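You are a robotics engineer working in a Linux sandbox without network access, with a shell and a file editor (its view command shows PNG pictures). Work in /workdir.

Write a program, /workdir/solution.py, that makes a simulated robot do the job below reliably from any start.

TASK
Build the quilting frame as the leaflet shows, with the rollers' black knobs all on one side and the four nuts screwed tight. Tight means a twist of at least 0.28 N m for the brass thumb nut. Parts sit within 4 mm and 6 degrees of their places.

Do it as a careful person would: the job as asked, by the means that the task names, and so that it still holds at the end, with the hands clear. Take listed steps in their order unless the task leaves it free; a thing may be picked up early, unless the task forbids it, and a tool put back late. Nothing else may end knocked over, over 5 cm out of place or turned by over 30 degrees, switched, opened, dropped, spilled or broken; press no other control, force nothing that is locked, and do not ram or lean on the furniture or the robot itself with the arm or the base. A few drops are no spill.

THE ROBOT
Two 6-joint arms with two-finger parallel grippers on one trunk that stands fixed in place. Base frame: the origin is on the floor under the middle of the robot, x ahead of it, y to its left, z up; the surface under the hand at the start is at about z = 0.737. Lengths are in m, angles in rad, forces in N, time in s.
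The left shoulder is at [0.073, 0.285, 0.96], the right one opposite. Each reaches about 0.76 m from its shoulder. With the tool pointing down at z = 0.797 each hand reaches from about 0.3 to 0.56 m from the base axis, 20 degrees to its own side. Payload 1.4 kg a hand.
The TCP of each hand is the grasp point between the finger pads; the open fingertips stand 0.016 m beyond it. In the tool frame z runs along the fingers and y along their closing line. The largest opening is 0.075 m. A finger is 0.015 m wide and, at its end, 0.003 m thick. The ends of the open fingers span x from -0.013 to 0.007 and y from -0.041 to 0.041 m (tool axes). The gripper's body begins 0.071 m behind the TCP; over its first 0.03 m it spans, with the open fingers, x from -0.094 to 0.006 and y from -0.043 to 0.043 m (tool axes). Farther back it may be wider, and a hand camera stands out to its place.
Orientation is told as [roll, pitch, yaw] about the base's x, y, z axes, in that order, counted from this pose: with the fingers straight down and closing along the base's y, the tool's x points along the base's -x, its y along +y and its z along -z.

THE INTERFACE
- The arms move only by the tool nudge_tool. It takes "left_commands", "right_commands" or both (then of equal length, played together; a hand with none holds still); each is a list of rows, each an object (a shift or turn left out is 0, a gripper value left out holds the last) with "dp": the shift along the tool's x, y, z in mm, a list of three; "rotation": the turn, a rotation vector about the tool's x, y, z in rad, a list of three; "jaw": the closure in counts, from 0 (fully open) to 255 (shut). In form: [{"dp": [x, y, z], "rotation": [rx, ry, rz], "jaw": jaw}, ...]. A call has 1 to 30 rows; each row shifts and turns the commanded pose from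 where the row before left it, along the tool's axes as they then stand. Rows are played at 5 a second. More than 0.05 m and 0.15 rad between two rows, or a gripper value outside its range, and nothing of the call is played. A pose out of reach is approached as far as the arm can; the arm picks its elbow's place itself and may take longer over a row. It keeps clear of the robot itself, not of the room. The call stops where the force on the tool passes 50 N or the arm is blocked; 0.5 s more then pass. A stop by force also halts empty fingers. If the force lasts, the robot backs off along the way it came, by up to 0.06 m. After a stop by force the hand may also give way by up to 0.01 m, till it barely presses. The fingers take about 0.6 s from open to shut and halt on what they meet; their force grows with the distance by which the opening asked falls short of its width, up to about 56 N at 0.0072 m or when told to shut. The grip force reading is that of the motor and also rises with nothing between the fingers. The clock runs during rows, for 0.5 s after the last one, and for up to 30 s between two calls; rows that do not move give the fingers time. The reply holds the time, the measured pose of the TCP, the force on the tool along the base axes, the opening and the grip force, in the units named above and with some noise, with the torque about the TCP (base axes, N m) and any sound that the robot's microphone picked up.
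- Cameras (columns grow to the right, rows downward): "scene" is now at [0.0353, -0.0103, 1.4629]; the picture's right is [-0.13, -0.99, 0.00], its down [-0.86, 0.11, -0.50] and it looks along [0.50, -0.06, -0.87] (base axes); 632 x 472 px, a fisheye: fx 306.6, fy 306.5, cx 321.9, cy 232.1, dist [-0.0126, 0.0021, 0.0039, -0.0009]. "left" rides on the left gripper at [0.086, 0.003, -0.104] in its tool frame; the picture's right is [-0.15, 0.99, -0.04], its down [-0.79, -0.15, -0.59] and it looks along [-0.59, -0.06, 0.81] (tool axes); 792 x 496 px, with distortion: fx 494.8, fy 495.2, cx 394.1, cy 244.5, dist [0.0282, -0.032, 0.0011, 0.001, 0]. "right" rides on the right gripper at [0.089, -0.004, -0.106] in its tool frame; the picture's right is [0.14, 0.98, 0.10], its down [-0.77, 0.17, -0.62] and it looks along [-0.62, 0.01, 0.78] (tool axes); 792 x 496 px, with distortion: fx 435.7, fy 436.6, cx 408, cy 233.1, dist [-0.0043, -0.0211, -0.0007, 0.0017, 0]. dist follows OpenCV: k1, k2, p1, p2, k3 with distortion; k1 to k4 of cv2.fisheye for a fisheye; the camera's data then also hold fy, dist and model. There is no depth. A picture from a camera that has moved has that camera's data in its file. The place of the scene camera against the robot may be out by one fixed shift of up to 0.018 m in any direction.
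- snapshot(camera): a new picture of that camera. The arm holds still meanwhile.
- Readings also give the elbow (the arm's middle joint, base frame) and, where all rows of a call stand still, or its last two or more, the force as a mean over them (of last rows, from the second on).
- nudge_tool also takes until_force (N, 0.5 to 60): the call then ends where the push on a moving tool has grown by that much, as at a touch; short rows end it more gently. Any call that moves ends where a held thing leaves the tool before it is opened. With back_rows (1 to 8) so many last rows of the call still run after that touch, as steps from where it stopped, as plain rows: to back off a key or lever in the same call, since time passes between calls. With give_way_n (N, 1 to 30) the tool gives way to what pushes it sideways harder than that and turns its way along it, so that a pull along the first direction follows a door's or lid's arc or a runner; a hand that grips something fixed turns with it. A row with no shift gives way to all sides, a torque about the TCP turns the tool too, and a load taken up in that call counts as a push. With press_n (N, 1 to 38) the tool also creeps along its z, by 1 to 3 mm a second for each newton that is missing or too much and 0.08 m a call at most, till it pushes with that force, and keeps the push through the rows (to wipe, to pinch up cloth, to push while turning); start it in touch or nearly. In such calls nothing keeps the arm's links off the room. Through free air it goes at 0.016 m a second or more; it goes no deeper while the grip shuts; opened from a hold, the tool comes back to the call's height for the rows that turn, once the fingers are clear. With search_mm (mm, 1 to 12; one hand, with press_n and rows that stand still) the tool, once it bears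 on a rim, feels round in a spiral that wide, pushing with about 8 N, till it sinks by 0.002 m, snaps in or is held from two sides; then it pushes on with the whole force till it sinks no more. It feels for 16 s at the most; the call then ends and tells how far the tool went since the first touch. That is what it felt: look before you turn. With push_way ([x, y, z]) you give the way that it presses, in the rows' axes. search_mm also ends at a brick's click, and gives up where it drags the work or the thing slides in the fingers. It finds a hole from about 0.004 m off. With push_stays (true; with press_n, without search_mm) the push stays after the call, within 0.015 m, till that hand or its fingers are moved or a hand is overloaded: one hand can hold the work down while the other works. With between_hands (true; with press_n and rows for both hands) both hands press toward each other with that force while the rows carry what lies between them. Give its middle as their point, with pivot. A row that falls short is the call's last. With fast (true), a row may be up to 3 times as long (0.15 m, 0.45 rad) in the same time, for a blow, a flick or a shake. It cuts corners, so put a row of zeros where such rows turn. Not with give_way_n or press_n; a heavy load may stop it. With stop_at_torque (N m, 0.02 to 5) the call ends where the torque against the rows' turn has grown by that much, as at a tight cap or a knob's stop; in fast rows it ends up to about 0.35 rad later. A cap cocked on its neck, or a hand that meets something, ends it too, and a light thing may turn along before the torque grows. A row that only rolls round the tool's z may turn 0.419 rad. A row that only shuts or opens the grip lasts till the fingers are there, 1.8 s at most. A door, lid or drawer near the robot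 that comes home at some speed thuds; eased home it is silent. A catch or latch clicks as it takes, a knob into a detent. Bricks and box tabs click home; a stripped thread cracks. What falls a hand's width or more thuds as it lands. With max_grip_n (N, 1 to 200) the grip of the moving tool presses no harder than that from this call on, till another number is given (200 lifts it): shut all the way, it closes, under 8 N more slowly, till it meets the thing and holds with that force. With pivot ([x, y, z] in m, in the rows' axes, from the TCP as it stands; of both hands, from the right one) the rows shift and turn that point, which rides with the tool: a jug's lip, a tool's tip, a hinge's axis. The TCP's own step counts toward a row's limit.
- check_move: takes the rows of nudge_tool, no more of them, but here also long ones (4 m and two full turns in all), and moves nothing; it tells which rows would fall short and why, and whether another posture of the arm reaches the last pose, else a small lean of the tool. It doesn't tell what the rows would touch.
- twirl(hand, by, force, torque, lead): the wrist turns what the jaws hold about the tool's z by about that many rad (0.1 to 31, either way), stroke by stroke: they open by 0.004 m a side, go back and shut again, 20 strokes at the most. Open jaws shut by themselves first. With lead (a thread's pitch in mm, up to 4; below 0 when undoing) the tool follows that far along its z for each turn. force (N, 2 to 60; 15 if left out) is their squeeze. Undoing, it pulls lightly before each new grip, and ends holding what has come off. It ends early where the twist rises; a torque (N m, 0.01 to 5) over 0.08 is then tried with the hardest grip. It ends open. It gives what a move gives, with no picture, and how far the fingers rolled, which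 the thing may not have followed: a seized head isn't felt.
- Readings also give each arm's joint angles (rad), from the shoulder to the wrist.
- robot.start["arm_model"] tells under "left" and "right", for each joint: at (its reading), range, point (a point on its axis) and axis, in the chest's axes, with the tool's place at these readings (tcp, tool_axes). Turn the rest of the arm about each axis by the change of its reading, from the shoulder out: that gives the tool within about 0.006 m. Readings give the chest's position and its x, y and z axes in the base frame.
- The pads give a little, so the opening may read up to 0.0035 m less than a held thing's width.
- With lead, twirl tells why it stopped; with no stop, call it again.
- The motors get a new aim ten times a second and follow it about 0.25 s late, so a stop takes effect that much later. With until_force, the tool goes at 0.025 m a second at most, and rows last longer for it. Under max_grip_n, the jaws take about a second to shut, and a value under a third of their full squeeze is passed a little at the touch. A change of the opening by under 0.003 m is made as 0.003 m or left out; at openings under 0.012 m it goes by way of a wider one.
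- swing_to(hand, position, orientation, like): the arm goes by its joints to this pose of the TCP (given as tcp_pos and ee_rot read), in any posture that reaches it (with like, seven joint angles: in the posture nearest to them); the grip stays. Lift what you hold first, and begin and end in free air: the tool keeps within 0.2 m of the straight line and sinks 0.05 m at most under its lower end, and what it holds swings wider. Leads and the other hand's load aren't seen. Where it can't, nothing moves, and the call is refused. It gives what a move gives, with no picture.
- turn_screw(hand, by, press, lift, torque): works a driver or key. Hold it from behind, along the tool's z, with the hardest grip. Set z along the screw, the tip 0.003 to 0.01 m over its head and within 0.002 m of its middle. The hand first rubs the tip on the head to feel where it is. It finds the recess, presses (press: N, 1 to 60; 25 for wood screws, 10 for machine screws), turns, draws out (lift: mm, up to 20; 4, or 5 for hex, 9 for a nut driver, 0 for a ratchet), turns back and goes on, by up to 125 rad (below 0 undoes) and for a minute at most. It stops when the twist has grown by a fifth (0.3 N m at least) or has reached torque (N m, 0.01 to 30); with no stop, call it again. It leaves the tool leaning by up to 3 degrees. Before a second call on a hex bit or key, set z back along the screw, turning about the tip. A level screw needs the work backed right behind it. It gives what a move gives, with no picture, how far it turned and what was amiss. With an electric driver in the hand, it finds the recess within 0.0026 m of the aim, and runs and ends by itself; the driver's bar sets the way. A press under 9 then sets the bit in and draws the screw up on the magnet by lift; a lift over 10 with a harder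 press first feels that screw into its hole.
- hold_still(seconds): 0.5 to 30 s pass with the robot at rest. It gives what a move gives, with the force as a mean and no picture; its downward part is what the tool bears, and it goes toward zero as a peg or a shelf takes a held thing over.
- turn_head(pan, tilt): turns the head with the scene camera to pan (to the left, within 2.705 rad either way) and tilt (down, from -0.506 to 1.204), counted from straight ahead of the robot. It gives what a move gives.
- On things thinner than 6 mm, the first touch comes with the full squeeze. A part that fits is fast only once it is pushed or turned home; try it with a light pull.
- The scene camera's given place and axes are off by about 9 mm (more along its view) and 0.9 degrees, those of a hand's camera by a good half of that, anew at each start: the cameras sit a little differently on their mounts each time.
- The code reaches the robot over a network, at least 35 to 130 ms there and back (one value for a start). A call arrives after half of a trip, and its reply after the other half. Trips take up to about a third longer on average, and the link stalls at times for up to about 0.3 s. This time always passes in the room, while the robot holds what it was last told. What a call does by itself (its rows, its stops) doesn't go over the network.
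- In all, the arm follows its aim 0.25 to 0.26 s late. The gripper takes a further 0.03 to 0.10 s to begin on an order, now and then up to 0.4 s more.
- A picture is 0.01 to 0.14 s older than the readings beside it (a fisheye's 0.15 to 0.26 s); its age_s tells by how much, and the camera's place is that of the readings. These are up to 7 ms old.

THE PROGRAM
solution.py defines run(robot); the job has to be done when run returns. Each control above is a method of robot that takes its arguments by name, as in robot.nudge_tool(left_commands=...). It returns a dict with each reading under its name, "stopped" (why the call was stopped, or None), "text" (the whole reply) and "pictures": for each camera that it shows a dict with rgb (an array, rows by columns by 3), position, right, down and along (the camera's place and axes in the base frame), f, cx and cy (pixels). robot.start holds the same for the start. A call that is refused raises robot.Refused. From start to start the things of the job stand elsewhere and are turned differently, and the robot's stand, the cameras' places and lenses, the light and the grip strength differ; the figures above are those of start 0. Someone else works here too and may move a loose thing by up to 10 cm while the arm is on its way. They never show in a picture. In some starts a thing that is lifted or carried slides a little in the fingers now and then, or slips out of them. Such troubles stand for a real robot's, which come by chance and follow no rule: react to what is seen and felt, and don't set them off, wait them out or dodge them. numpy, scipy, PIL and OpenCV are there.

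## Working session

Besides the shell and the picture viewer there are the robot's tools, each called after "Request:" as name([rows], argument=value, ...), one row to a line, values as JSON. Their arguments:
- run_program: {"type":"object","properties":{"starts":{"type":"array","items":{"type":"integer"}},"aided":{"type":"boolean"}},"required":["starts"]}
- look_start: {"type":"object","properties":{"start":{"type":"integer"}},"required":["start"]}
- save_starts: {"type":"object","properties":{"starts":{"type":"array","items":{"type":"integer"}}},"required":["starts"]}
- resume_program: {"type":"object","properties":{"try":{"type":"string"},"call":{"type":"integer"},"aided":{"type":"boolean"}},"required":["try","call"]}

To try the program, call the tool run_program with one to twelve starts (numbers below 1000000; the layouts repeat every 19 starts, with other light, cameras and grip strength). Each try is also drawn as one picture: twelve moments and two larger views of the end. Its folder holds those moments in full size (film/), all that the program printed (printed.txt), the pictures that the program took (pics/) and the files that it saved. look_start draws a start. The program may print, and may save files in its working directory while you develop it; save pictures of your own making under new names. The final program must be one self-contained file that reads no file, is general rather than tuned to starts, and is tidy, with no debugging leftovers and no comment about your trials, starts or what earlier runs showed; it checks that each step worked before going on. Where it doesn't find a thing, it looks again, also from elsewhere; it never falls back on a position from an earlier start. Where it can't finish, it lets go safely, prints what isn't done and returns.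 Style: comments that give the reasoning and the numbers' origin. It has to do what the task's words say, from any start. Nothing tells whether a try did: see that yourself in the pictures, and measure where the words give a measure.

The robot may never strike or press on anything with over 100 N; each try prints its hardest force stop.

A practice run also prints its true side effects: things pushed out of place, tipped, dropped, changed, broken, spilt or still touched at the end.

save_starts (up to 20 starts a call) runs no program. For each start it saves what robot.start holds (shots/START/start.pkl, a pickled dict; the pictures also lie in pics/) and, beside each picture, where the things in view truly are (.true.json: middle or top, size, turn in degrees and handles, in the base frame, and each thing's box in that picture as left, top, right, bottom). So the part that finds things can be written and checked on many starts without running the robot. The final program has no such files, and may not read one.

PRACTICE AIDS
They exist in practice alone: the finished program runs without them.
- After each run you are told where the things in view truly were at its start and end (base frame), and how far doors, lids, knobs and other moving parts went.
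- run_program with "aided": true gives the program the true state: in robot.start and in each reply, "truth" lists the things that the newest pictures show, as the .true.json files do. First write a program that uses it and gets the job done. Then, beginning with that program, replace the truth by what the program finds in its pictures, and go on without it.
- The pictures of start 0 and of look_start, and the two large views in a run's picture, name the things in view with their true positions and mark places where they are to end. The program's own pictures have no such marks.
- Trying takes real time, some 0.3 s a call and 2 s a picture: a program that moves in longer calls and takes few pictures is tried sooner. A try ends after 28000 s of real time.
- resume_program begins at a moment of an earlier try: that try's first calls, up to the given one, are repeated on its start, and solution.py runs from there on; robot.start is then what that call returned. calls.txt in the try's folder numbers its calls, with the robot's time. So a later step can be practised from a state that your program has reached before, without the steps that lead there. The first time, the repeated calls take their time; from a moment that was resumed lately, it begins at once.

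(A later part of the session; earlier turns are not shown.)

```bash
        t0, t1 = (corners.min(0) - start) / ways, (corners.max(0) - start) / ways
        near = np.flatnonzero(np.minimum(t0, t1).max(1) <= np.maximum(t0, t1).min(1))
        for i, solid in enumerate(body.solids if len(near) else ()):
            slope = ways[near] @ solid.planes[:, :3].T + 1e-15
            t = -(solid.planes[:, :3] @ start + solid.planes[:, 3]) / slope
            entries = np.where(slope < 0, t, -9)
            entry = entries.max(1)
            hit = (entry <= np.where(slope > 0, t, 9).min(1)) & (entry > 0) & (entry < depth[near])
            k = near[hit]
            depth[k], owner[k], material[k] = entry[hit], 100 * b + i, solid.material
            normal[k] = solid.planes[entries[hit].argmax(1), :3] @ body.pose[:3, :3].T
    return depth, owner, material, normal


EOF
cat > src/b_pic.py <<'EOF'
# ------------------------------------------------------------------------------------------
# Pictures
# ------------------------------------------------------------------------------------------
TONE_WEIGHT = np.array([1.0, 0.3])  # lightness counts less than warmth, as shadows change it


def tones_of(rgb):
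    logs = np.log(rgb + 8)
    return np.stack([logs[..., 0] - logs[..., 2], logs[..., 1]], -1)


def lookup(image, pixels):
    return cv2.remap(image, pixels.astype(np.float32), None, cv2.INTER_LINEAR,
                     borderMode=cv2.BORDER_REPLICATE)


class Picture:
    def __init__(self, data, arm=None):
        axes = np.array([data['right'], data['down'], data['along']]).T
        self.read = pose(Rotation.from_matrix(axes).as_matrix(), data['position'])
        self.pose, self.arm = self.read, arm
        self.focal = np.array([data['f'], data.get('fy', data['f'])])
        self.centre = np.array([data['cx'], data['cy']])
        self.fisheye = data.get('model') == 'fisheye'
        self.dist = np.array(data.get('dist', np.zeros(5)), float)
        self.rgb = np.asarray(data['rgb'], np.float32)
        self.tones = tones_of(self.rgb)
        self.size = np.array(self.rgb.shape[1::-1])
        self.blurs = {}

    def blurred(self, sigma):
        if sigma not in self.blurs:
            self.blurs[sigma] = cv2.GaussianBlur(self.tones, (0, 0), sigma)
        return self.blurs[sigma]

    def project(self, points):
        P = (np.asarray(points) - self.pose[:3, 3]) @ self.pose[:3, :3]
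        z, k = np.maximum(P[..., 2], 1e-3), self.dist
        x, y = P[..., 0] / z, P[..., 1] / z
        if self.fisheye:
            r = np.hypot(x, y) + 1e-9
            t = np.arctan(r) ** 2
            gain = np.sqrt(t) * (1 + t * (k[0] + t * (k[1] + t * (k[2] + t * k[3])))) / r
            u, v = x * gain, y * gain
        else:
            t = np.minimum(x * x + y * y, 1.6)  # the polynomial folds back outside the picture
            gain = 1 + t * (k[0] + t * (k[1] + t * k[4]))
            u = x * gain + 2 * k[2] * x * y + k[3] * (t + 2 * x * x)
            v = y * gain + 2 * k[3] * x * y + k[2] * (t + 2 * y * y)
        return np.stack([u, v], -1) * self.focal + self.centre

    def rays(self, pixels):
        """Directions through pixels, scaled to a depth of 1."""
        K = np.array([[self.focal[0], 0, self.centre[0]], [0, self.focal[1], self.centre[1]], EZ])
        undistort = cv2.fisheye.undistortPoints if self.fisheye else cv2.undistortPoints
        xy = undistort(np.array(pixels, float).reshape(-1, 1, 2), K, self.dist).reshape(-1, 2)
        return np.c_[xy, np.ones(len(xy))] @ self.pose[:3, :3].T

    def inside(self, pixels, margin=5):
        return ((pixels > margin) & (pixels < self.size - 1 - margin)).all(-1)


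class Edges:
    """The edge points of some bodies that a picture should show, and the tone step at each."""

    def __init__(self, picture, bodies, wanted):
        eye = picture.pose[:3, 3]
        parts = [(i, *b.samples(eye)) for i, b in enumerate(bodies) if b in wanted]
        points = np.vstack([p[1] for p in parts])
        owner = np.concatenate([100 * p[0] + p[3] for p in parts])
        pixels = picture.project(points)
        along = picture.project(points + 1e-4 * np.vstack([p[2] for p in parts])) - pixels
        depth = (points - eye) @ picture.pose[:3, 2]
        length = norm(along, axis=1) + 1e-12
        normals = np.c_[-along[:, 1], along[:, 0]] / length[:, None]
        k = np.flatnonzero((depth > .03) & picture.inside(pixels)
                           & (length * depth / picture.focal[0] > .25e-4))
        self.step, self.unlike = np.zeros((0, 2)), np.zeros(0, bool)
        if len(k):
            # Two rays on each side tell what meets there, and that no second edge is so near
            # that the two would blur into one.
            near, far = (.6, 1.6) if picture.fisheye else (1, 3.2)
            probes = np.vstack([pixels[k] + d * normals[k] for d in (-far, -near, near, far)])
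            hit, who, material, normal = (a.reshape(4, len(k), *a.shape[1:])
                                          for a in cast(bodies, eye, picture.rays(probes)))
            alike = (material[:3] == material[1:]) & (
                ((normal[:3] * normal[1:]).sum(2) > .6) | (material[:3] == FINGER))
            good = (((who[1:3] == owner[k]) & (abs(hit[1:3] - depth[k]) < .008)).any(0)
                    & (hit[1:3] > depth[k] - .008).all(0) & (material != UNKNOWN).all(0)
                    & alike[0] & ~alike[1] & alike[2])
            tone = TONES[material]
            tone[..., 1] += SIDE_SHADE * (normal[..., 2].clip(0) - 1) * (material < HOLE)
            self.step, self.unlike = (tone[3] - tone[0])[good], (material[0] != material[3])[good]
            k = k[good]
        self.points, self.pixels, self.normals = points[k], pixels[k], normals[k]
        self.body = owner[k] // 100
        self.strength = np.clip((self.step ** 2) @ TONE_WEIGHT / .15, .15, 1)
        self.slope = np.stack([(picture.project(self.points + 1e-5 * e) - self.pixels) / 1e-5
                               for e in np.eye(3)], -1)  # pixels per metre

    def candidates(self, picture, reach):
        """The four likeliest picture edges along each normal: offsets (px) and weights."""
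        s = np.arange(-reach - 3, reach + 3.01, .5)
        along = np.c_[self.normals[:, 1], -self.normals[:, 0]][:, None]
        line = self.pixels[:, None] + s[:, None] * self.normals[:, None]
        profile = sum(lookup(picture.rgb, line + d * along) for d in (-1.5, -.5, .5, 1.5)) / 4
        slope = 2 * norm(gaussian_filter1d(profile, 1.8, axis=1, order=1), axis=2)
        smooth = gaussian_filter1d(profile, 1.5, axis=1)
        before, here, after = slope[:, 4:-6], slope[:, 5:-5], slope[:, 6:-4]
        peak = (here > before) & (here >= after)
        offset = s[5:-5] + peak * .25 * (before - after) / np.minimum(before - 2 * here + after, -1e-6)
        contrast = np.clip((here / (smooth[:, 5:-5].mean(2) + 30) - .025) / .1, 0, 1)
        # Where two clearly different materials meet, the step must also go the right way.
        tones = tones_of(smooth)
        size = (self.step ** 2) @ TONE_WEIGHT
        agree = ((tones[:, 10:] - tones[:, :-10]) * (self.step * TONE_WEIGHT)[:, None]).sum(2)
        agree = np.clip(1.8 * agree / np.maximum(size, 1e-3)[:, None], 0, 1)
        trust = (np.clip(size / .25, 0, 1) * self.unlike)[:, None]
        weight = peak * contrast * (1 - trust + trust * agree)
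        best = np.argsort(-weight, axis=1)[:, :4]
        return np.take_along_axis(offset, best, 1), np.take_along_axis(weight, best, 1)

    def search(self, picture, motion, rng, tries=500):
        """Cross-entropy search for the unit-normal state change that fits best, from coarse
        to fine; motion gives each point's pixel shift for each state."""
        k = rng.permutation(len(motion))[:260]
        pixels, normals, step = self.pixels[k], self.normals[k], self.step[k]
        U, S, V = np.linalg.svd(motion[k].reshape(2 * len(k), -1), full_matrices=False)
        n = int(np.clip((S / np.sqrt(len(k)) > .5).sum(), 2, 8))
        shifts = (U[:, :n] * S[:n]).T
        want = step * TONE_WEIGHT / np.maximum((step ** 2) @ TONE_WEIGHT, .15)[:, None]
        mean, spread = np.zeros(n), 1.5 * np.eye(n)
        widest = min(S[0] / np.sqrt(len(k)), 4 if picture.fisheye else 10)
        sizes = [s for s in (10, 7, 5, 3.5, 2.5, 1.8, 1.3) if s <= max(widest, 2.5)]
        for size in sizes[:1] + sizes:
            trial = rng.multivariate_normal(mean, spread, tries)
            trial[0] = mean
            at = pixels + (trial @ shifts).reshape(tries, -1, 2)
            image = picture.blurred(.6 * size)
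            found = lookup(image, at + size * normals) - lookup(image, at - size * normals)
            score = np.clip((found * want).sum(2), -.3, .8).mean(1) - .002 * (trial ** 2).sum(1)
            best = trial[np.argsort(-score)[:24]]
            mean, spread = best.mean(0), .75 * np.cov(best.T) + .25 * spread
        return mean @ V[:n]


def nearest_edges(offsets, weights, expected, sigma):
    """Soft choice among candidates: the offset, and the belief that it is the edge at all."""
    p = weights * np.exp(-.5 * ((offsets - expected[:, None]) / np.reshape(sigma, (-1, 1))) ** 2)
    total = p.sum(1)
    return (p * offsets).sum(1) / (total + 1e-12), total / (total + .12)


EOF
cat > src/c_arm.py <<'EOF'
# ------------------------------------------------------------------------------------------
# Arms
# ------------------------------------------------------------------------------------------
class Trouble(Exception):
    """A step did not work out; the caller looks again and tries anew."""


JOINTS = [0, 1, 3, 4, 5, 6]  # the readings list seven angles, of which the third is fixed
# Measured on these arms, shoulder to wrist: how far a joint's aim must lead it to overcome
# friction (rad), the smallest step that it then makes, that step's scatter, and the servo's
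# stiffness (N m / rad).
DEAD_BAND = np.array([5, 26, 18, 21, 17, 15]) * 1e-3
SMALLEST_STEP = np.array([2, 4, 4, 3, 3, 3]) * 1e-3
STEP_SCATTER = np.array([1.8, 3, 3, 2.5, 2.2, 2.2]) * 1e-3
STIFFNESS = np.array([80, 80, 80, 12, 12, 12])
BACKLASH = 2.5e-3
# Prior spread of what separates an arm's readings from the truth: its mount (shift, turn),
# the joints' zero points, their sag per N m of gravity and their backlash, the fingers' place
# on the wrist, and the camera's place on the hand (shift, turn).
ARM_ERRORS = 1e-3 * np.array([4, 4, 3, 10, 12, 8] + [12, 15, 20, 25, 25, 15] + [0, 2, 4, 10, 10, 5]
                             + [1.2] * 6 + [1, .5, 1] + [4, 4, 6, 6, 6, 6])
USUAL_BACKLASH = np.array([2.7, 1.5, .8, 2, 2.6, 2.2]) * 1e-3


class Link:
    """The robot, with its newest readings."""

    def __init__(self, robot):
        self.robot, self.reading = robot, robot.start

    def call(self, name, **arguments):
        try:
            reply = getattr(self.robot, name)(**arguments)
        except self.robot.Refused as refusal:
            raise Trouble(f'{name} was refused: {refusal}') from None
        if 'left_tcp_pos' in reply:
            self.reading = reply
        return reply


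class Arm:
    """Kinematics, the errors of the readings, and motion that makes up for joint friction."""

    def __init__(self, link, name, slot):
        self.link, self.name, self.slot = link, name, slot
        self.side = 1 if name == 'left' else -1
        start = link.reading
        model = start['arm_model'][name]
        chest = pose(np.array(start['chest axes']).T, start['chest position'])
        self.zero = np.array(model['at'])[JOINTS]
        self.limits = np.array(model['range'])[JOINTS]
        self.points = apply(chest, model['point'])[JOINTS]
        self.axes = np.array([unit(chest[:3, :3] @ model['axis'][j]) for j in JOINTS])
        home = chest @ pose(np.array(model['tool_axes']).T, model['tcp'])
        self.home = pose(Rotation.from_matrix(home[:3, :3]).as_matrix(), home[:3, 3])
        self.measure_links()
        self.camera = inverse(self.home) @ Picture(start['pictures'][name]).read
        self.errors = np.zeros(len(ARM_ERRORS))
        self.q = self.zero.copy()       # joint angles as read
        self.aim = self.home.copy()     # the commanded pose, which the rows move
        self.aim_q = self.zero.copy()
        self.aim_known = True
        self.play = np.zeros(6)         # the side of its backlash at which each joint rests
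        self.band, self.bias = DEAD_BAND.copy(), np.zeros(6)
        self.pose = self.home.copy()    # the fingers' true pose; kept by World.refresh
        self.fingers = Body('fingers', solids=[])
        self.fingers.parent, self.fingers.relative = self, np.eye(4)
        self.held, self.calibrated = None, False

    # --- kinematics
    def chain(self, q):
        """Tool pose, and each joint's point and axis."""
        R, p, points, axes = np.eye(3), np.zeros(3), [], []
        for point, axis, angle in zip(self.points, self.axes, q - self.zero):
            points.append(R @ point + p)
            axes.append(R @ axis)
            R = R @ turn(axis * angle)
            p = points[-1] - R @ point
        return pose(R, p) @ self.home, np.array(points), np.array(axes)

    def jacobian(self, q, point=(0, 0, 0)):
        """Twist of a point of the tool for each joint."""
        tool, points, axes = self.chain(q)
        return np.vstack([np.cross(axes, apply(tool, point) - points).T, axes.T])

    def measure_links(self):
        """Link lengths, from the posture with the upper arm upright and the tool hanging."""
        tool, P, A = self.chain(np.array([0, 0, 1, 1, 1, 0]) * np.pi / 2)
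        self.wrist = apply(inverse(tool), [P[5, 0], P[5, 1], P[4, 2]])
        self.foot, self.shoulder = P[0, :2], (P[1, 0] - P[0, 0], P[1, 2])
        self.lengths = (P[2, 2] - P[1, 2], norm(P[3] - P[2]), P[3, 2] - P[4, 2])
        self.crook = np.arctan2(P[3, 2] - P[2, 2], P[3, 0] - P[2, 0])
        self.signs = np.sign([A[0, 2], A[4, 0], A[5, 2]])

    def solve(self, M):
        """Joint angles that read as the pose M, in closed form: joints 2 to 4 are parallel and
        the wrist's centre lies in their plane.  None if the arm is too short."""
        upper, fore, drop = self.lengths
        centre = apply(M, self.wrist)
        out = centre[:2] - self.foot
        heading = np.arctan2(out[1], out[0])
        Q = turn(-EZ * heading) @ M[:3, :3] @ DOWN
        pitch, lean = np.arctan2(Q[0, 2], Q[2, 2]), np.arcsin(np.clip(-Q[1, 2], -1, 1))
        x = np.hypot(*out) + drop * np.sin(pitch) - self.shoulder[0]
        z = centre[2] + drop * np.cos(pitch) - self.shoulder[1]
        cosine = (x * x + z * z - upper ** 2 - fore ** 2) / (2 * upper * fore)
        if abs(cosine) >= 1:
            return None
        bend = np.arccos(cosine)
        q2 = np.arctan2(x, z) - np.arctan2(fore * np.sin(bend), upper + fore * cosine)
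        q3 = bend + self.crook
        return np.array([heading * self.signs[0], q2, q3, pitch - q2 - q3 + np.pi,
                         np.pi / 2 + lean * self.signs[1], np.arctan2(Q[1, 0], Q[1, 1]) * self.signs[2]])

    def room(self, q):
        """Least angle left to a joint's end or to an elbow too straight to steer."""
        if q is None:
            return -1.0
        return min((q - self.limits[:, 0]).min(), (self.limits[:, 1] - q).min(),
                   (q[2] - self.crook - .2) / 2)

    def joint_errors(self, q):
        """For each joint the factors of its three errors: 1, gravity's torque, backlash side."""
        tool, P, A = self.chain(q)
        middles = np.array([(P[1] + P[2]) / 2, (P[2] + P[3]) / 2, (P[3] + P[4]) / 2, P[5],
                            apply(tool, [-.03, 0, -.11])])
        weights = np.array([12, 9, 4.5, 4, 7])  # N, rough: the filter scales them
        torque = np.zeros(6)
        for j in range(1, 6):
            moment = weights[j - 1:] @ (middles[j - 1:] - P[j])
            torque[j] = moment[0] * A[j, 1] - moment[1] * A[j, 0]
        return np.array([np.ones(6), torque, -self.play])

    def true_pose(self, q):
        e = self.errors
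        q = q + (self.joint_errors(q) * e[6:24].reshape(3, 6)).sum(0) - USUAL_BACKLASH * self.play
        M = turned(self.chain(q)[0], e[3:6], self.points[0])
        return shifted(M, e[:3] + M[:3, :3] @ e[24:27])

    def error_jacobian(self):
        """Twist of the fingers for each of the arm's errors (the camera's own move nothing)."""
        J = self.jacobian(self.q)
        return np.hstack([lever(self.pose[:3, 3] - self.points[0]),
                          *(J * factor for factor in self.joint_errors(self.q)),
                          lever(np.zeros(3), self.pose[:3, :3])[:, :3], np.zeros((6, 6))])

    def reach(self, M, margin=.04):
        """Joint readings at which the fingers truly stand at M, or None."""
        asked = M
        for _ in range(3):
            q = self.solve(asked)
            if q is None:
                return None
            asked = nudged(asked, difference(M, self.true_pose(q)))
        q = self.solve(asked)
        return q if self.room(q) > margin else None

    # --- readings
    def value(self, name):
        return np.array(self.link.reading[f'{self.name}_{name}'])

    @property
    def opening(self):
        return float(self.value('grip_width'))

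    def read(self, camera=None):
        """Joint angles from all readings together: the listed angles and the tool's turn come
        in steps of 0.1 degrees, a picture's axes and the positions much finer."""
        listed = self.value('joint angles')[JOINTS]
        if camera is None:
            R = Rotation.from_euler('xyz', self.value('ee_rot')).as_matrix() @ DOWN
            tool, fine = pose(R, self.value('tcp_pos')), 1
        else:
            tool, fine = camera @ inverse(self.camera), 4
        weights = np.array([8, 8, 8, fine, fine, fine])
        J = self.jacobian(listed) * weights[:, None]
        miss = difference(tool, self.chain(listed)[0]) * weights
        q = listed + np.linalg.solve(J.T @ J + np.eye(6), J.T @ miss)
        self.play = np.clip(self.play + (q - self.q) / BACKLASH, -1, 1)
        self.q = q

    # --- motion
    def nudge(self, rows, **options):
        reply = self.link.call('nudge_tool', **{self.name + '_commands': rows}, **options)
        self.read()
        if reply['stopped'] or 'out of reach' in reply['text'] or set(options) - {'max_grip_n'}:
            self.aim_known = False
        return reply

    def anchor(self):
        """After a stop or a pressing call the commanded pose is unknown: set it to where the
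        tool stands, which also takes all load off the work."""
        if not self.aim_known:
            aim = self.chain(self.q)[0]
            angles = Rotation.from_matrix(aim[:3, :3] @ DOWN).as_euler('xyz')
            self.aim, self.aim_q, self.aim_known = aim, self.q.copy(), True
            self.link.call('swing_to', hand=self.name, position=aim[:3, 3].tolist(),
                           orientation=angles.tolist(), like=self.value('joint angles').tolist())
            self.read()

    def rows_to(self, aim_q):
        """Rows that bring the commanded pose to these joint angles, within a row's limits."""
        aim_q = np.clip(aim_q, self.limits[:, 0] + .01, self.limits[:, 1] - .01)
        step = difference(self.chain(aim_q)[0], self.aim)
        count = int(max(norm(step[:3]) / .04, norm(step[3:]) / .13)) + 1
        rows = []
        for q in np.linspace(self.aim_q, aim_q, count + 1)[1:]:
            M = self.chain(q)[0]
            D = inverse(self.aim) @ M
            rows.append({'dp': (D[:3, 3] / MM).tolist(), 'rotation': turn_of(D).tolist()})
            self.aim = M
        self.aim_q = aim_q
        return rows

    def command(self, aims, **options):
        """Play joint aims, then a row at rest for the wrist to finish creeping."""
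        rows = [row for q in aims for row in self.rows_to(q)] + [{'dp': [0, 0, 0]}]
        for i in range(0, len(rows), 30):
            try:
                reply = self.nudge(rows[i:i + 30], **options)
            except Trouble:
                self.aim_known = False
                raise
            if not self.aim_known:
                raise Trouble(f'the {self.name} arm stopped: {reply["stopped"] or "out of reach"}')

    def follow(self, path, force=None):
        """Go through joint readings, each joint's aim leading it by its dead band.  force: what
        the tool is to exert on top of that (base axes)."""
        self.anchor()
        start, way, aims = self.q.copy(), np.zeros(6), []
        turning_point = start.copy()
        for q in path:
            moves = abs(q - turning_point) > 1.5e-3
            way = np.where(moves, np.sign(q - turning_point), way)
            turning_point = np.where(moves, q, turning_point)
            push = 0 if force is None else self.jacobian(q)[:3].T @ force / STIFFNESS
            aims.append(q + self.bias + way * self.band + push)
        self.command(aims)
        sliding = way * (path[-1] - (path[-4] if len(path) > 3 else start)) > .012
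        self.play = np.where(sliding, way, self.play)
        if force is None:
            # A joint that slid to its stop shows the edge of its dead band.
            short = np.clip(path[-1] - self.q, -.01, .01) * sliding
            self.bias += .25 * short
            self.band = np.clip(self.band + .12 * short * way, .4 * DEAD_BAND, 2 * DEAD_BAND)

    def line(self, goal, step=.012, start=None):
        """Joint readings along the straight way to a true pose; None where out of reach."""
        start = self.true_pose(self.q) if start is None else start
        twist = difference(goal, start)
        count = int(max(norm(twist[:3]), .2 * norm(twist[3:])) / step) + 1
        path = [self.reach(nudged(start, twist * (i + 1) / count), .015) for i in range(count)]
        return None if any(q is None for q in path) else path

    def move(self, goal, step=.012, force=None):
        path = self.line(goal, step)
        if path is None:
            raise Trouble(f'the {self.name} arm does not reach {goal[:3, 3].round(3)}')
        self.follow(path, force)

    def settle(self, goal, point=(0, 0, 0), within=(.6, .6, 1.5, 12, 12, 12), tries=7):
        """Correct until a point of the tool lies within so many mm and mrad of the goal.  Every
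        joint that moves jumps a little at random, so only the joints worth it are moved."""
        self.anchor()
        allowed, offset = np.array(within) * 1e-3, pose(p=point)
        extra = np.zeros(6)
        for attempt in range(tries + 1):
            miss = difference(goal @ offset, self.true_pose(self.q) @ offset) / allowed
            if abs(miss).max() < 1 or attempt == tries:
                return miss * allowed
            J = self.jacobian(self.q, point) / allowed[:, None]
            options = []
            for chosen in list(itertools.product((False, True), repeat=6))[1:]:
                chosen, step = np.array(chosen), np.zeros(6)
                step[chosen] = np.linalg.lstsq(J[:, chosen], miss, rcond=None)[0]
                slack = USUAL_BACKLASH * (np.sign(step) - self.play) * chosen
                motor = np.sign(step) * np.maximum(abs(step + slack), SMALLEST_STEP)
                cost = ((miss - J @ (motor - slack)) ** 2).sum() + ((J * STEP_SCATTER * chosen) ** 2).sum()
                options.append((cost, motor))
            step = min(options, key=lambda option: option[0])[1]
            before, way = self.q.copy(), np.sign(step)
            resting = .4 * np.clip(self.aim_q - before - self.bias, -self.band, self.band)
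            lead = np.where(way != 0, way * self.band + extra * (extra * way > 0), resting)
            self.command([before + step + self.bias + lead])
            stuck = (way != 0) & (way * (self.q - before) < .35 * abs(step))
            extra = np.where(stuck, extra + 2e-3 * way, 0)

    def jaws(self, opening, force=200):
        counts = int(np.clip(round(255 * (1 - opening / .075)), 0, 255))
        self.nudge([{'jaw': counts}], max_grip_n=force)


EOF
cat > src/d_world.py <<'EOF'
# ------------------------------------------------------------------------------------------
# The estimate of the scene
# ------------------------------------------------------------------------------------------
KIT = dict(board=1, base=1, leg=4, rail=2, roller=3, keeper=2, nut=4)
GOOD_MATCH = .55  # a part in its place shows about 0.8 of its edges, a wrong place about 0.25


def spread(shift, height, tilt, yaw):
    """Standard deviations of a pose from mm and degrees."""
    return np.array([shift * MM, shift * MM, height * MM, tilt * DEG, tilt * DEG, yaw * DEG])


def root_of(covariance):
    """L with L L' = covariance, leaving out the directions that are fixed."""
    values, vectors = np.linalg.eigh(covariance)
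    free = values > 1e-13
    return vectors[:, free] * np.sqrt(values[free])


class World:
    """Kalman filter over the kit's scale, the head camera's error, one picture's own jitter,
    both arms' errors and every part's pose."""
    SCALE, HEAD, JITTER = 0, slice(1, 7), slice(7, 13)

    def __init__(self, link):
        self.link, self.rng = link, np.random.default_rng(0)
        n = len(ARM_ERRORS)
        self.arms = [Arm(link, name, slice(13 + i * n, 13 + (i + 1) * n))
                     for i, name in enumerate(('left', 'right'))]
        kinds = [kind for kind, count in KIT.items() for _ in range(count)]
        first = 13 + 2 * n
        self.bodies = [Body(kind, slice(first + 6 * i, first + 6 * i + 6)) for i, kind in enumerate(kinds)]
        self.board, self.base = self.bodies[:2]
        self.scale, self.head, self.jitter = .965, np.zeros(6), np.zeros(6)
        self.P = np.diag(np.r_[.03, spread(9, 11, .7, .7), np.zeros(6), ARM_ERRORS, ARM_ERRORS,
                               np.zeros(6 * len(kinds))] ** 2)

    # --- book-keeping
    @property
    def mm(self):
        """One millimetre of the kit's drawing, in metres."""
        return self.scale * MM

    def known(self, kind=None):
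        return [b for b in self.bodies if b.relative is not None and kind in (None, b.kind)]

    def on(self, parent, relative):
        """Pose in the base frame of a pose on a part, whose lengths go with the kit's scale."""
        if parent is None:
            return relative
        factor = 1 if isinstance(parent, Arm) else self.scale
        return parent.pose @ pose(relative[:3, :3], relative[:3, 3] * factor)

    def refresh(self):
        for arm in self.arms:
            arm.pose = arm.fingers.pose = nudged(arm.true_pose(arm.q), self.jitter)
        for body in self.known():
            body.pose, body.scale = self.on(body.parent, body.relative), self.scale

    def put(self, body, parent, M, deviations):
        """Believe that a body is at M, carried by parent; deviations are in the parent's axes."""
        self.refresh()
        relative = M if parent is None else inverse(parent.pose) @ M
        factor = self.scale if isinstance(parent, Body) else 1
        self.forget(body)
        body.parent, body.relative = parent, pose(relative[:3, :3], relative[:3, 3] / factor)
        self.loosen(body, deviations)
        self.refresh()

    def forget(self, body):
        body.parent = body.relative = None
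        self.P[body.slot, :] = self.P[:, body.slot] = 0

    def loosen(self, body, deviations):
        self.P[body.slot, body.slot] += np.diag(np.square(deviations))

    def change(self, x):
        self.scale += x[self.SCALE]
        self.head, self.jitter = self.head + x[self.HEAD], self.jitter + x[self.JITTER]
        for arm in self.arms:
            arm.errors = arm.errors + x[arm.slot]
        for body in self.known():
            body.relative = nudged(body.relative, x[body.slot])
        self.refresh()

    def save(self):
        return (self.scale, self.head, self.jitter, self.P.copy(), [a.errors for a in self.arms],
                [(b.parent, b.relative) for b in self.bodies])

    def restore(self, saved):
        self.scale, self.head, self.jitter, P, errors, places = saved
        self.P = P.copy()
        for arm, e in zip(self.arms, errors):
            arm.errors = e
        for body, (parent, relative) in zip(self.bodies, places):
            body.parent, body.relative = parent, relative
        self.refresh()

    # --- how the state moves what a picture shows
    def twist(self, thing):
        """Twist of an arm's or a body's origin for each state."""
        J = np.zeros((6, len(self.P)))
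        if isinstance(thing, Arm):
            J[:, thing.slot], J[:, self.JITTER] = thing.error_jacobian(), np.eye(6)
            return J
        axes = np.eye(3)
        if thing.parent is not None:
            axes, r = thing.parent.pose[:3, :3], thing.pose[:3, 3] - thing.parent.pose[:3, 3]
            J = lever(r) @ self.twist(thing.parent)
            if isinstance(thing.parent, Body):
                J[:3, self.SCALE] += r / self.scale
        if thing.slot:
            J[:, thing.slot] = lever(np.zeros(3), axes)
        return J

    def aim_camera(self, picture):
        """Set a picture's true pose; returns its twist for each state."""
        arm = picture.arm
        if arm is None:
            picture.pose = picture.read @ nudged(np.eye(4), self.head + self.jitter)
            J = np.zeros((6, len(self.P)))
            J[:, self.HEAD] = J[:, self.JITTER] = lever(np.zeros(3), picture.read[:3, :3])
            return J
        picture.pose = arm.pose @ nudged(arm.camera, arm.errors[-6:])
        J = lever(picture.pose[:3, 3] - arm.pose[:3, 3]) @ self.twist(arm)
        J[:, arm.slot.stop - 6:arm.slot.stop] = lever(np.zeros(3), arm.pose[:3, :3])
        return J

    def scenery(self, picture):
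        """All that can show in a picture; the arms are rough blocks that only hide things."""
        bodies = self.known()
        for arm in self.arms:
            if arm is picture.arm:
                bodies.append(arm.fingers)
                continue
            joints = arm.chain(arm.q)[1]
            hand = Body('arm', solids=[box([-40, 0, -90], [120, 140, 220], UNKNOWN),
                                       box([60, 0, -115], [100, 50, 50], UNKNOWN)])
            hand.pose = arm.pose
            bodies.append(hand)
            for a, b in zip(joints[1:4], joints[2:5]):
                limb = Body('arm', solids=[box([0, 0, 0], [norm(b - a) / MM + 90, 100, 100], UNKNOWN)])
                limb.pose = pose(Rotation.align_vectors([b - a], [EX])[0].as_matrix(), (a + b) / 2)
                bodies.append(limb)
        return bodies

    def predict(self, picture, scenery, wanted):
        """The edges of the wanted bodies, and their pixel shifts for each state."""
        camera = self.aim_camera(picture)
        edges = Edges(picture, scenery, wanted)
        motion = np.zeros((len(edges.body), 2, len(self.P)))
        for i in np.unique(edges.body):
            body, k = scenery[i], edges.body == i
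            r, slope = edges.points[k] - body.pose[:3, 3], edges.slope[k]
            relative = self.twist(body) - lever(body.pose[:3, 3] - picture.pose[:3, 3]) @ camera
            motion[k] = np.concatenate([slope, np.cross(r[:, None], slope)], 2) @ relative
            if body.slot:
                motion[k, :, self.SCALE] += np.einsum('nij,nj->ni', slope, r) / self.scale
        return edges, motion

    def fit(self, picture, scenery, wanted, wide=False):
        """One Kalman update from the edges of the wanted bodies; sets their match and seen."""
        L = root_of(self.P)
        z = np.zeros(L.shape[1])  # the change so far, in units of the prior's spread
        for body in wanted:
            body.match = body.seen = 0.0
        for stage in ('wide', 'rough', 'fine')[0 if wide else 1:]:
            edges, motion = self.predict(picture, scenery, wanted)
            if len(motion) < 8:
                self.change(-L @ z)
                return
            if stage == 'wide':
                step = edges.search(picture, motion @ L, self.rng)
            else:
                A = np.einsum('ni,nij->nj', edges.normals, motion) @ L
                sigmas = np.array([4, 3, 2.5, 2, 1.5] if stage == 'rough' else [2, 1.5, 1.2, 1.2])
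                sigmas = sigmas * (.6 if picture.fisheye else 1)
                offsets, weights = edges.candidates(picture, int(2.5 * sigmas[0]) + 1)
                step = np.zeros(len(z))
                for i, sigma in enumerate(sigmas):
                    found, belief = nearest_edges(offsets, weights, A @ step, sigma)
                    if stage == 'fine' and i >= 2:
                        belief = belief * self.judge(scenery, edges, belief)
                    # Neighbouring points share their errors, so none counts as better than 2 px.
                    w = belief / max(sigma, 2.0) ** 2
                    information = A.T @ (A * w[:, None]) + np.eye(len(z))
                    step = np.linalg.solve(information, A.T @ (w * found) - z)
            z = z + step
            self.change(L @ step)
        self.P = L @ np.linalg.solve(information, L.T)
        self.aim_camera(picture)

    @staticmethod
    def judge(scenery, edges, belief):
        """Rate each body by the share of its edges found, and say which points to trust.  A bar
        that is off lengthwise still shows its long edges, so its worst direction counts too."""
        trusted = np.zeros(len(belief), bool)
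        for i in np.unique(edges.body):
            body, k = scenery[i], edges.body == i
            strength = edges.strength[k]
            ways = np.einsum('ni,nij->nj', edges.normals[k], edges.slope[k]) @ body.pose[:3, :3]
            weight = strength[:, None] * ways ** 2 / (ways ** 2).sum(1, keepdims=True)
            share = belief[k] @ strength / strength.sum()
            worst = ((belief[k] @ weight + 2 * share) / (weight.sum(0) + 2)).min()
            body.match, body.seen = (share + 2 * worst) / 3, strength.sum()
            trusted[k] = body.match > GOOD_MATCH - .1
        return trusted

    def fit_best(self, picture, scenery, wanted, tries):
        """Fit from where the bodies are believed to be; unless that is convincing, also from
        wide searches.  Leaves the best fit, or no change if none is any good."""
        before, best = self.save(), None
        for attempt in range(tries + 1):
            self.restore(before)
            self.fit(picture, scenery, wanted, wide=attempt > 0)
            seen = sum(b.seen for b in wanted)
            score = sum(b.match * b.seen for b in wanted) / (seen + 1)
            if best is None or score > best[0]:
                best = score, self.save(), [(b.match, b.seen) for b in wanted]
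            if best[0] > .76 or seen == 0:
                break
        self.restore(best[1] if best[0] > GOOD_MATCH - .12 else before)
        for body, (match, seen) in zip(wanted, best[2]):
            body.match, body.seen = match, seen

    # --- looking
    def snapshot(self, arm=None):
        name = arm.name if arm else 'scene'
        picture = Picture(self.link.call('snapshot', camera=name)['pictures'][name], arm)
        if arm:
            arm.read(picture.read)
            arm.fingers.solids = finger_shapes(arm.opening)
        self.refresh()
        self.aim_camera(picture)
        return picture

    def doubt(self, body):
        """Roughly how far a body's ends may be from where they are believed, in m."""
        variance = np.diag(self.P)[body.slot]
        return np.sqrt(variance[:3].sum() + .06 ** 2 * variance[3:].sum())

    def absorb(self, picture, loaded=False):
        """Update everything from a picture.  The camera is fixed first, on what is well known,
        then each doubtful part is sought by itself.  loaded: the hand is pressing on something,
        which bends the arm by a millimetre or two."""
        scenery, arm = self.scenery(picture), picture.arm
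        jitter = spread(1.5, 1.5, .4, .4) if loaded else spread(.5, .6, .1, .1)
        self.P[self.JITTER, self.JITTER] = np.diag(jitter ** 2)
        if arm and not arm.calibrated:
            self.fit_best(picture, scenery, [arm.fingers], 8)
            arm.calibrated = arm.fingers.match > GOOD_MATCH
        elif arm:
            self.fit(picture, scenery, [arm.fingers])
        doubtful = [b for b in self.known()[1:] if self.doubt(b) > 2.5 * MM]
        self.fit_best(picture, scenery, [b for b in self.known() if b not in doubtful], 3)
        for body in sorted(doubtful, key=lambda b: b is not self.base):
            self.fit_best(picture, scenery, [body], 4)
        self.aim_camera(picture)
        picture.hand = arm.pose if arm else None
        self.jitter = np.zeros(6)
        self.P[self.JITTER, :] = self.P[:, self.JITTER] = 0
        self.refresh()

    def look(self, arm=None, loaded=False):
        picture = self.snapshot(arm)
        self.absorb(picture, loaded)
        return picture


EOF
cat > dev/build.sh <<'EOF'
#!/bin/bash
cd /workdir && cat src/[a-z]_*.py > dev/sol.py && python3 -m py_compile dev/sol.py
EOF
chmod +x dev/build.sh; dev/build.sh
cat > dev/dbg.py <<'EOF'
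"""Development hooks: logging, overlays, checkpoints. Not part of the final program."""
import sys, os, pickle, time, glob
os.environ.setdefault('OPENBLAS_NUM_THREADS','1')
sys.path.insert(0,'/workdir/dev')
import sol
from sol import *
np.set_printoptions(precision=1,suppress=True,linewidth=170)
NAMES={'frame leg':'leg','notched rail':'rail','quilt roller':'roller','keeper bar':'keeper','brass thumb nut':'nut','frame base':'base','project board':'board'}
class Rec:
    def __init__(s,robot,n0=0):
        s.robot=robot; s.start=robot.start; s.Refused=robot.Refused; s.n=n0; s.truth=robot.start.get('truth')
        s.f=open('log.pkl','wb'); s.put('start',{},robot.start)
    def put(s,n,k,r):
        r=dict(r); r['pictures']={c:{a:b for a,b in p.items() if a!='rgb'} for c,p in r.get('pictures',{}).items()}
        pickle.dump((n,k,r),s.f); s.f.flush()
    def __getattr__(s,n):
        if n.startswith('__'): raise AttributeError(n)
        def f(**k):
            try: r=getattr(s.robot,n)(**k)
            except s.Refused as e: print('   REFUSED',n,e); raise
            s.n+=1; s.put(n,k,r); s.truth=r.get('truth',s.truth)
            ex=[l for l in r['text'].split('\n') if not l.startswith(('t:','left_','right_','chest','head pan','taken','left joints allow','right joints allow'))]
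            if ex or r['stopped']: print('   #%d %s:'%(s.n,n),r['stopped'],'|'.join(ex)[:400])
            return r
        return f
def overlay(w,pic,sc=1):
    scn=w.scenery(pic); keep=[(b,b.pose) for b in scn]
    if pic.arm is not None and getattr(pic,'hand',None) is not None:
        for b in scn:
            if b.parent is pic.arm: b.pose=pic.hand@b.relative
    E=Edges(pic,scn,[b for b in scn if b.kind!='arm'])
    for b,p in keep: b.pose=p
    im=cv2.resize(pic.rgb[...,::-1].astype(np.uint8),None,fx=sc,fy=sc,interpolation=cv2.INTER_CUBIC)
    if len(E.pixels):
        o,wt=E.candidates(pic,4); _,bel=nearest_edges(o,wt,0*o[:,0],1.2)
        for p,b in zip(E.pixels,bel): cv2.circle(im,tuple((((p+.5)*sc-.5)*16).round().astype(int)),14,(0,255,0) if b>.4 else (0,0,255),-1,cv2.LINE_AA,4)
    return im[::-1,::-1].copy() if pic.arm else im
def dump(obj,link,f):
    r=link.robot; link.robot=None
    try: pickle.dump(obj,open(f,'wb'))
    finally: link.robot=r
_absorb=World.absorb
SAVE=[True]
def absorb(w,pic,*a,**k):
    n=getattr(w.link.robot,'n',0); name=pic.arm.name if pic.arm else 'scene'; t=time.process_time()
    if SAVE[0]:
        os.makedirs('dbg',exist_ok=True); rgb,tn,bl=pic.rgb,pic.tones,pic.blurs
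        pic.rgb=cv2.imencode('.jpg',rgb.astype(np.uint8),[1,98,cv2.IMWRITE_JPEG_SAMPLING_FACTOR,0x111111])[1]; pic.tones=None; pic.blurs={}
        dump((w,pic,a,k),w.link,'dbg/%04d.pkl'%n); pic.rgb,pic.tones,pic.blurs=rgb,tn,bl
    before={b:b.relative for b in w.known()}; h=pic.pose.copy()
    _absorb(w,pic,*a,**k)
    d=difference(pic.pose,h); s=''
    for b in w.known():
        if b.seen>6:
            e=difference(b.relative,before[b]); big=norm(e[:3])>.001 or norm(e[3:])>.017
            if big or b.match<.65 or isinstance(b.parent,Arm): s+=' %s%d:%.2f/%d'%(b.kind[:3],w.bodies.index(b),b.match,b.seen)+('%s%s'%(e[:3]*1000,e[3:]/DEG) if big else '')
    print('  look #%d %s cam %.1fmm %.2fdeg s=%.4f f=%.2f (%.1fs)'%(n,name,norm(d[:3])*1000,norm(d[3:])/DEG,w.scale,pic.arm.fingers.match if pic.arm else 0,time.process_time()-t),s)
    if SAVE[0]: cv2.imwrite('dbg/%04d.jpg'%n,overlay(w,pic),[1,88])
World.absorb=absorb
def loadlook(run,n):
    w,pic,a,k=pickle.load(open(glob.glob('/workdir/runs/%03d_*'%run)[0]+'/dbg/%04d.pkl'%n,'rb'))
    pic.rgb=cv2.imdecode(pic.rgb,1).astype(np.float32); pic.tones=tones_of(pic.rgb); SAVE[0]=False
    for b in w.bodies: b.solids=SHAPES[b.kind]
    return w,pic,a,k
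def from_truth(w,things):
    """rough start values from the truth, for experiments"""
    g={}
    for t in things: g.setdefault(NAMES[t['name']],[]).append(t)
    w.scale=g['roller'][0]['size'][0]/.302; yaw=g['roller'][0]['yaw']*DEG
    r=np.mean([t['centre'] for t in g['roller']],0); l=np.mean([t['centre'] for t in g['leg']],0); c=(r*395+l*338)/733; c[2]=g['nut'][0]['foot_top_z'][0]
    w.put(w.board,None,flat(c,yaw),spread(3,2,0,.7))
    w.put(w.base,w.board,w.on(w.board,flat([.035,0,.02])),spread(1,0,0,.5))
    for k in ('leg','rail','roller','keeper','nut'):
        for b,t in zip([b for b in w.bodies if b.kind==k],g[k]):
            p=np.array(t['centre'])
            if k=='leg': p[2]=c[2]+20*w.mm
            w.put(b,w.board,flat(p,t['yaw']*DEG),spread(2,.5,0,1*(k!='nut')))
def compare(w,truth):
    out=[]
    for t in truth:
        k=NAMES[t['name']]; off={'leg':51,'base':-10,'board':7}.get(k,0)
        ds=[apply(b.pose,[0,0,off*w.mm])-t['centre'] for b in w.known(k)]
        if ds: out.append('%s%s'%(k[:3],min(ds,key=norm)*1000))
    print('  vs truth',*out)
EOF
cat > solution.py <<'EOF'
import sys; sys.path.insert(0,'/workdir/dev')
from dbg import *
def run(robot):
    robot=Rec(robot); link=Link(robot); w=World(link); L,R=w.arms
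    from_truth(w,robot.start['truth'])
    def go(a,M):
        q=a.reach(M); n=int(abs(q-a.q).max()/.08)+1; a.follow(list(np.linspace(a.q,q,n+1)[1:]))
    def tr(name): print('   truth',[(t['centre'],t['yaw'],t['tilt']) for t in robot.truth if NAMES[t['name']]==name])
    go(L,tool_pose([.36,.05,.95],-.2,.0)); w.look(L)
    go(L,tool_pose([.38,.27,.89],.9,.0)); w.look(L)
    go(L,tool_pose([.44,.32,.86],0,.0)); w.look(L)
    go(L,tool_pose([.26,.32,.85],0,.2)); w.look(L)
    go(L,tool_pose([.5,.35,.85],-1.4,.2)); w.look(L)
    go(L,tool_pose([.28,.35,.85],-1.4,.2)); w.look(L)
    go(L,tool_pose([.40,.1,.9],-1.4,.1)); w.look(L)
    go(L,tool_pose([.42,.08,.85],-1.3,.5)); w.look(L)
    go(R,tool_pose([.30,-.33,.97],1.0,.1)); w.look(R)
    go(R,tool_pose([.36,-.15,.95],.3,0)); w.look(R)
    go(R,tool_pose([.33,-.33,.95],-1.0,.1)); w.look(R)
    w.look(); compare(w,robot.truth)
    leg=w.known('leg')[0]; yaw=yaw_of(w.board.pose); tilt=.5
    def G(): return tool_pose(apply(leg.pose,[0,0,52*w.mm]),yaw,tilt)
    go(R,shifted(G(),EZ*.12)); R.jaws(.045); R.move(shifted(G(),EZ*.03)); w.look(R)
    R.move(G()); print(R.settle(G())*1000); w.look(R); R.jaws(0); print('width',R.opening,R.value('grip_force'))
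    w.put(leg,R,leg.pose,spread(1.5,1.5,2,2)); R.move(shifted(R.pose,EZ*.04),.005); w.look(R); tr('leg')
    R.move(shifted(R.pose,EZ*.1)); w.look(R); print(leg.relative[:3,3]*1000)
    def goal(h): return w.on(w.base,flat([.075,-.132,h],np.pi/2))@inverse(leg.relative)
    go(R,goal(.12)); w.look(R); R.move(goal(.035)); w.look(R); w.look(L)
    tip=apply(leg.relative,[0,0,-16*w.mm])
    R.move(goal(.020)); print(R.settle(goal(.020),tip)*1000); w.look(R); w.look(L); print(R.settle(goal(.020),tip)*1000); tr('leg'); tr('base')
    dump(w,link,'ck.pkl'); print('CK',robot.n)
    def st(tag): w.refresh(); print(tag,link.reading['t'],difference(R.pose@pose(p=tip),goal(0)@pose(p=tip))*1000,R.value('contact_force'))
    st('hover'); way=(R.pose[:3,:3].T@-EZ).tolist()
    R.nudge([{'dp':[0,0,0]}]*3,press_n=10,search_mm=4,push_way=way); st('search'); w.look(R,True); tr('leg'); tr('base')
    R.anchor(); st('anchor'); w.loosen(leg,spread(2,2,3,3)); w.look(L)
    R.nudge([{'dp':[0,0,0]}]*8,press_n=25,push_way=way); st('press'); w.look(R,True); tr('leg'); tr('base')
    R.anchor(); st('anchor')
    R.jaws(.045); w.put(leg,w.base,leg.pose,spread(2,3,3,3)); R.move(shifted(R.pose,EZ*.03)); w.look(R); w.look(L); tr('leg'); tr('base'); print(leg.relative*1000)
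EOF
```

```text
(no output)
```

Request:
run_program(starts=[0], aided=true)

```text
start 0: the program crashed; ended at 54 s after 28 calls; force stops 0; side effects: none; picture: runs/008_start0/film.png
truly, at the start (base frame, m): frame leg middle [0.249, -0.373, 0.814], turned 86.0 degrees; frame leg middle [0.315, -0.377, 0.814], turned 86.0 degrees; frame leg middle [0.382, -0.381, 0.814], turned 86.0 degrees; frame leg middle [0.448, -0.385, 0.814], turned 86.0 degrees; notched rail middle [0.416, 0.18, 0.758], turned 169.0 degrees; notched rail middle [0.461, -0.455, 0.748], turned 6.0 degrees; quilt roller middle [0.396, 0.37, 0.763], turned -4.0 degrees; quilt roller middle [0.392, 0.314, 0.763], turned -4.0 degrees; quilt roller middle [0.388, 0.257, 0.763], turned -4.0 degrees; keeper bar middle [0.396, -0.304, 0.752], turned 173.0 degrees; keeper bar middle [0.214, -0.274, 0.752], turned 89.0 degrees; brass thumb nut middle [0.271, 0.118, 0.753], turned -53.0 degrees; brass thumb nut middle [0.269, 0.058, 0.753], turned 61.0 degrees; brass thumb nut middle [0.267, -0.017, 0.753], turned 53.0 degrees; brass thumb nut middle [0.258, -0.114, 0.753], turned -17.0 degrees; project board middle [0.372, -0.005, 0.753], turned -94.0 degrees
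truly, at the end (base frame, m): frame leg middle [0.249, -0.373, 0.814], turned 86.0 degrees; frame leg middle [0.315, -0.377, 0.814], turned 86.0 degrees; frame leg middle [0.382, -0.381, 0.814], turned 86.0 degrees; frame leg middle [0.448, -0.385, 0.814], turned 86.0 degrees; notched rail middle [0.416, 0.18, 0.758], turned 169.0 degrees; notched rail middle [0.461, -0.455, 0.748], turned 6.0 degrees; quilt roller middle [0.396, 0.37, 0.763], turned -4.0 degrees; quilt roller middle [0.392, 0.314, 0.763], turned -4.0 degrees; quilt roller middle [0.388, 0.257, 0.763], turned -4.0 degrees; keeper bar middle [0.396, -0.304, 0.752], turned 173.0 degrees; keeper bar middle [0.214, -0.274, 0.752], turned 89.0 degrees; brass thumb nut middle [0.271, 0.118, 0.753], turned -53.0 degrees; brass thumb nut middle [0.269, 0.058, 0.753], turned 61.0 degrees; brass thumb nut middle [0.267, -0.017, 0.753], turned 53.0 degrees; brass thumb nut middle [0.258, -0.114, 0.753], turned -17.0 degrees; frame base middle [0.405, -0.007, 0.756], turned -94.0 degrees
.2][0. 0. 0.]
  look #14 left cam 1.9mm 0.20deg s=0.9469 f=0.82 (0.2s)  kee12:0.88/39[-1.7  1.7 -0.1][-0.   0.   0.4] nut15:0.83/53[ 0.7  1.3 -0. ][0. 0. 0.]
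  look #16 left cam 1.1mm 0.20deg s=0.9468 f=0.86 (0.2s)  leg2:0.85/14[-2.7  0.2  0.1][ 0.   0.  -0.2] leg5:0.86/24[-1.9 -0.5  0.1][ 0.  -0.   0.1] rai7:0.87/30[-2.7 -0.5 -0.1][-0.   0.   0.1] kee12:0.88/84[-1.2  0.  -0.1][-0.  -0.  -1.1]
  look #18 right cam 8.6mm 2.41deg s=0.9468 f=0.81 (0.9s)  boa0:0.56/91[-1.1 -0.2 -0.5][-0.   0.  -0.2] leg3:0.85/38[-2.1  1.  -0. ][-0. -0. -0.] leg4:0.74/80[-2.3  0.5 -0.2][-0. -0. -0.] kee12:0.88/47[0.  1.  0.3][-0. -0. -0.]
  look #20 right cam 2.8mm 0.26deg s=0.9469 f=0.84 (0.1s)  boa0:0.61/61 nut14:0.51/20
  look #22 right cam 1.9mm 0.76deg s=0.9461 f=0.87 (0.1s)  leg3:0.80/88[-0.2 -1.1  0.2][0.  0.  0.1] leg4:0.75/92[-0.3 -1.1  0.5][0.  0.  0.3] rai7:0.77/106[ 0.1 -1.   0. ][-0.   0.   0.2]
  look #23 scene cam 23.0mm 1.76deg s=0.9456 f=0.00 (1.5s)  leg2:0.62/78 leg3:0.65/53 leg4:0.53/10 rai6:0.62/110 rol9:0.55/34 nut13:0.36/49 nut14:0.40/49 nut15:0.43/50 nut16:0.36/49
  vs truth leg[-2.1 -0.3 -2. ] leg[-1.6 -0.3 -1.9] leg[-2.2 -0.3 -1.8] leg[-2.  -0.6 -2. ] rai[-1.2 -0.4 -1.8] rai[-2.4 -1.  -1.3] rol[-0.4  0.5 -1.1] rol[-4.5 -0.1 -1.5] rol[-0.2 -0.4 -1.2] kee[-2.5 -0.4 -1.7] kee[-2.5  0.7 -1.2] nut[-1.  -0.2 -1.4] nut[-1.5  0.6 -1.1] nut[-1.5  0.5 -1.2] nut[-1.8  0.4 -1.1] bas[-1.3  0.4 -1.7]
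  look #27 right cam 1.9mm 0.14deg s=0.9442 f=0.87 (0.7s)  boa0:0.25/109 leg2:0.47/76 kee11:0.16/81 kee12:0.00/29
   #28 nudge_tool: None right hand out of reach, approached as far as the arm can: row 2 (row 2: the arm would meet the robot's body; short by 0.007 m and 0.0 rad)
Traceback (most recent call last):
  File "solution.py", line 24, in run
    R.move(G()); print(R.settle(G())*1000); w.look(R); R.jaws(0); print('width',R.opening,R.value('grip_force'))
    ~~~~~~^^^^^
  File "/workdir/dev/sol.py", line 695, in move
    self.follow(path, force)
    ~~~~~~~~~~~^^^^^^^^^^^^^
  File "/workdir/dev/sol.py", line 674, in follow
    self.command(aims)
    ~~~~~~~~~~~~^^^^^^
  File "/workdir/dev/sol.py", line 660, in command
    raise Trouble(f'the {self.name} arm stopped: {reply["stopped"] or "out of reach"}')
sol.Trouble: the right arm stopped: out of reach
```

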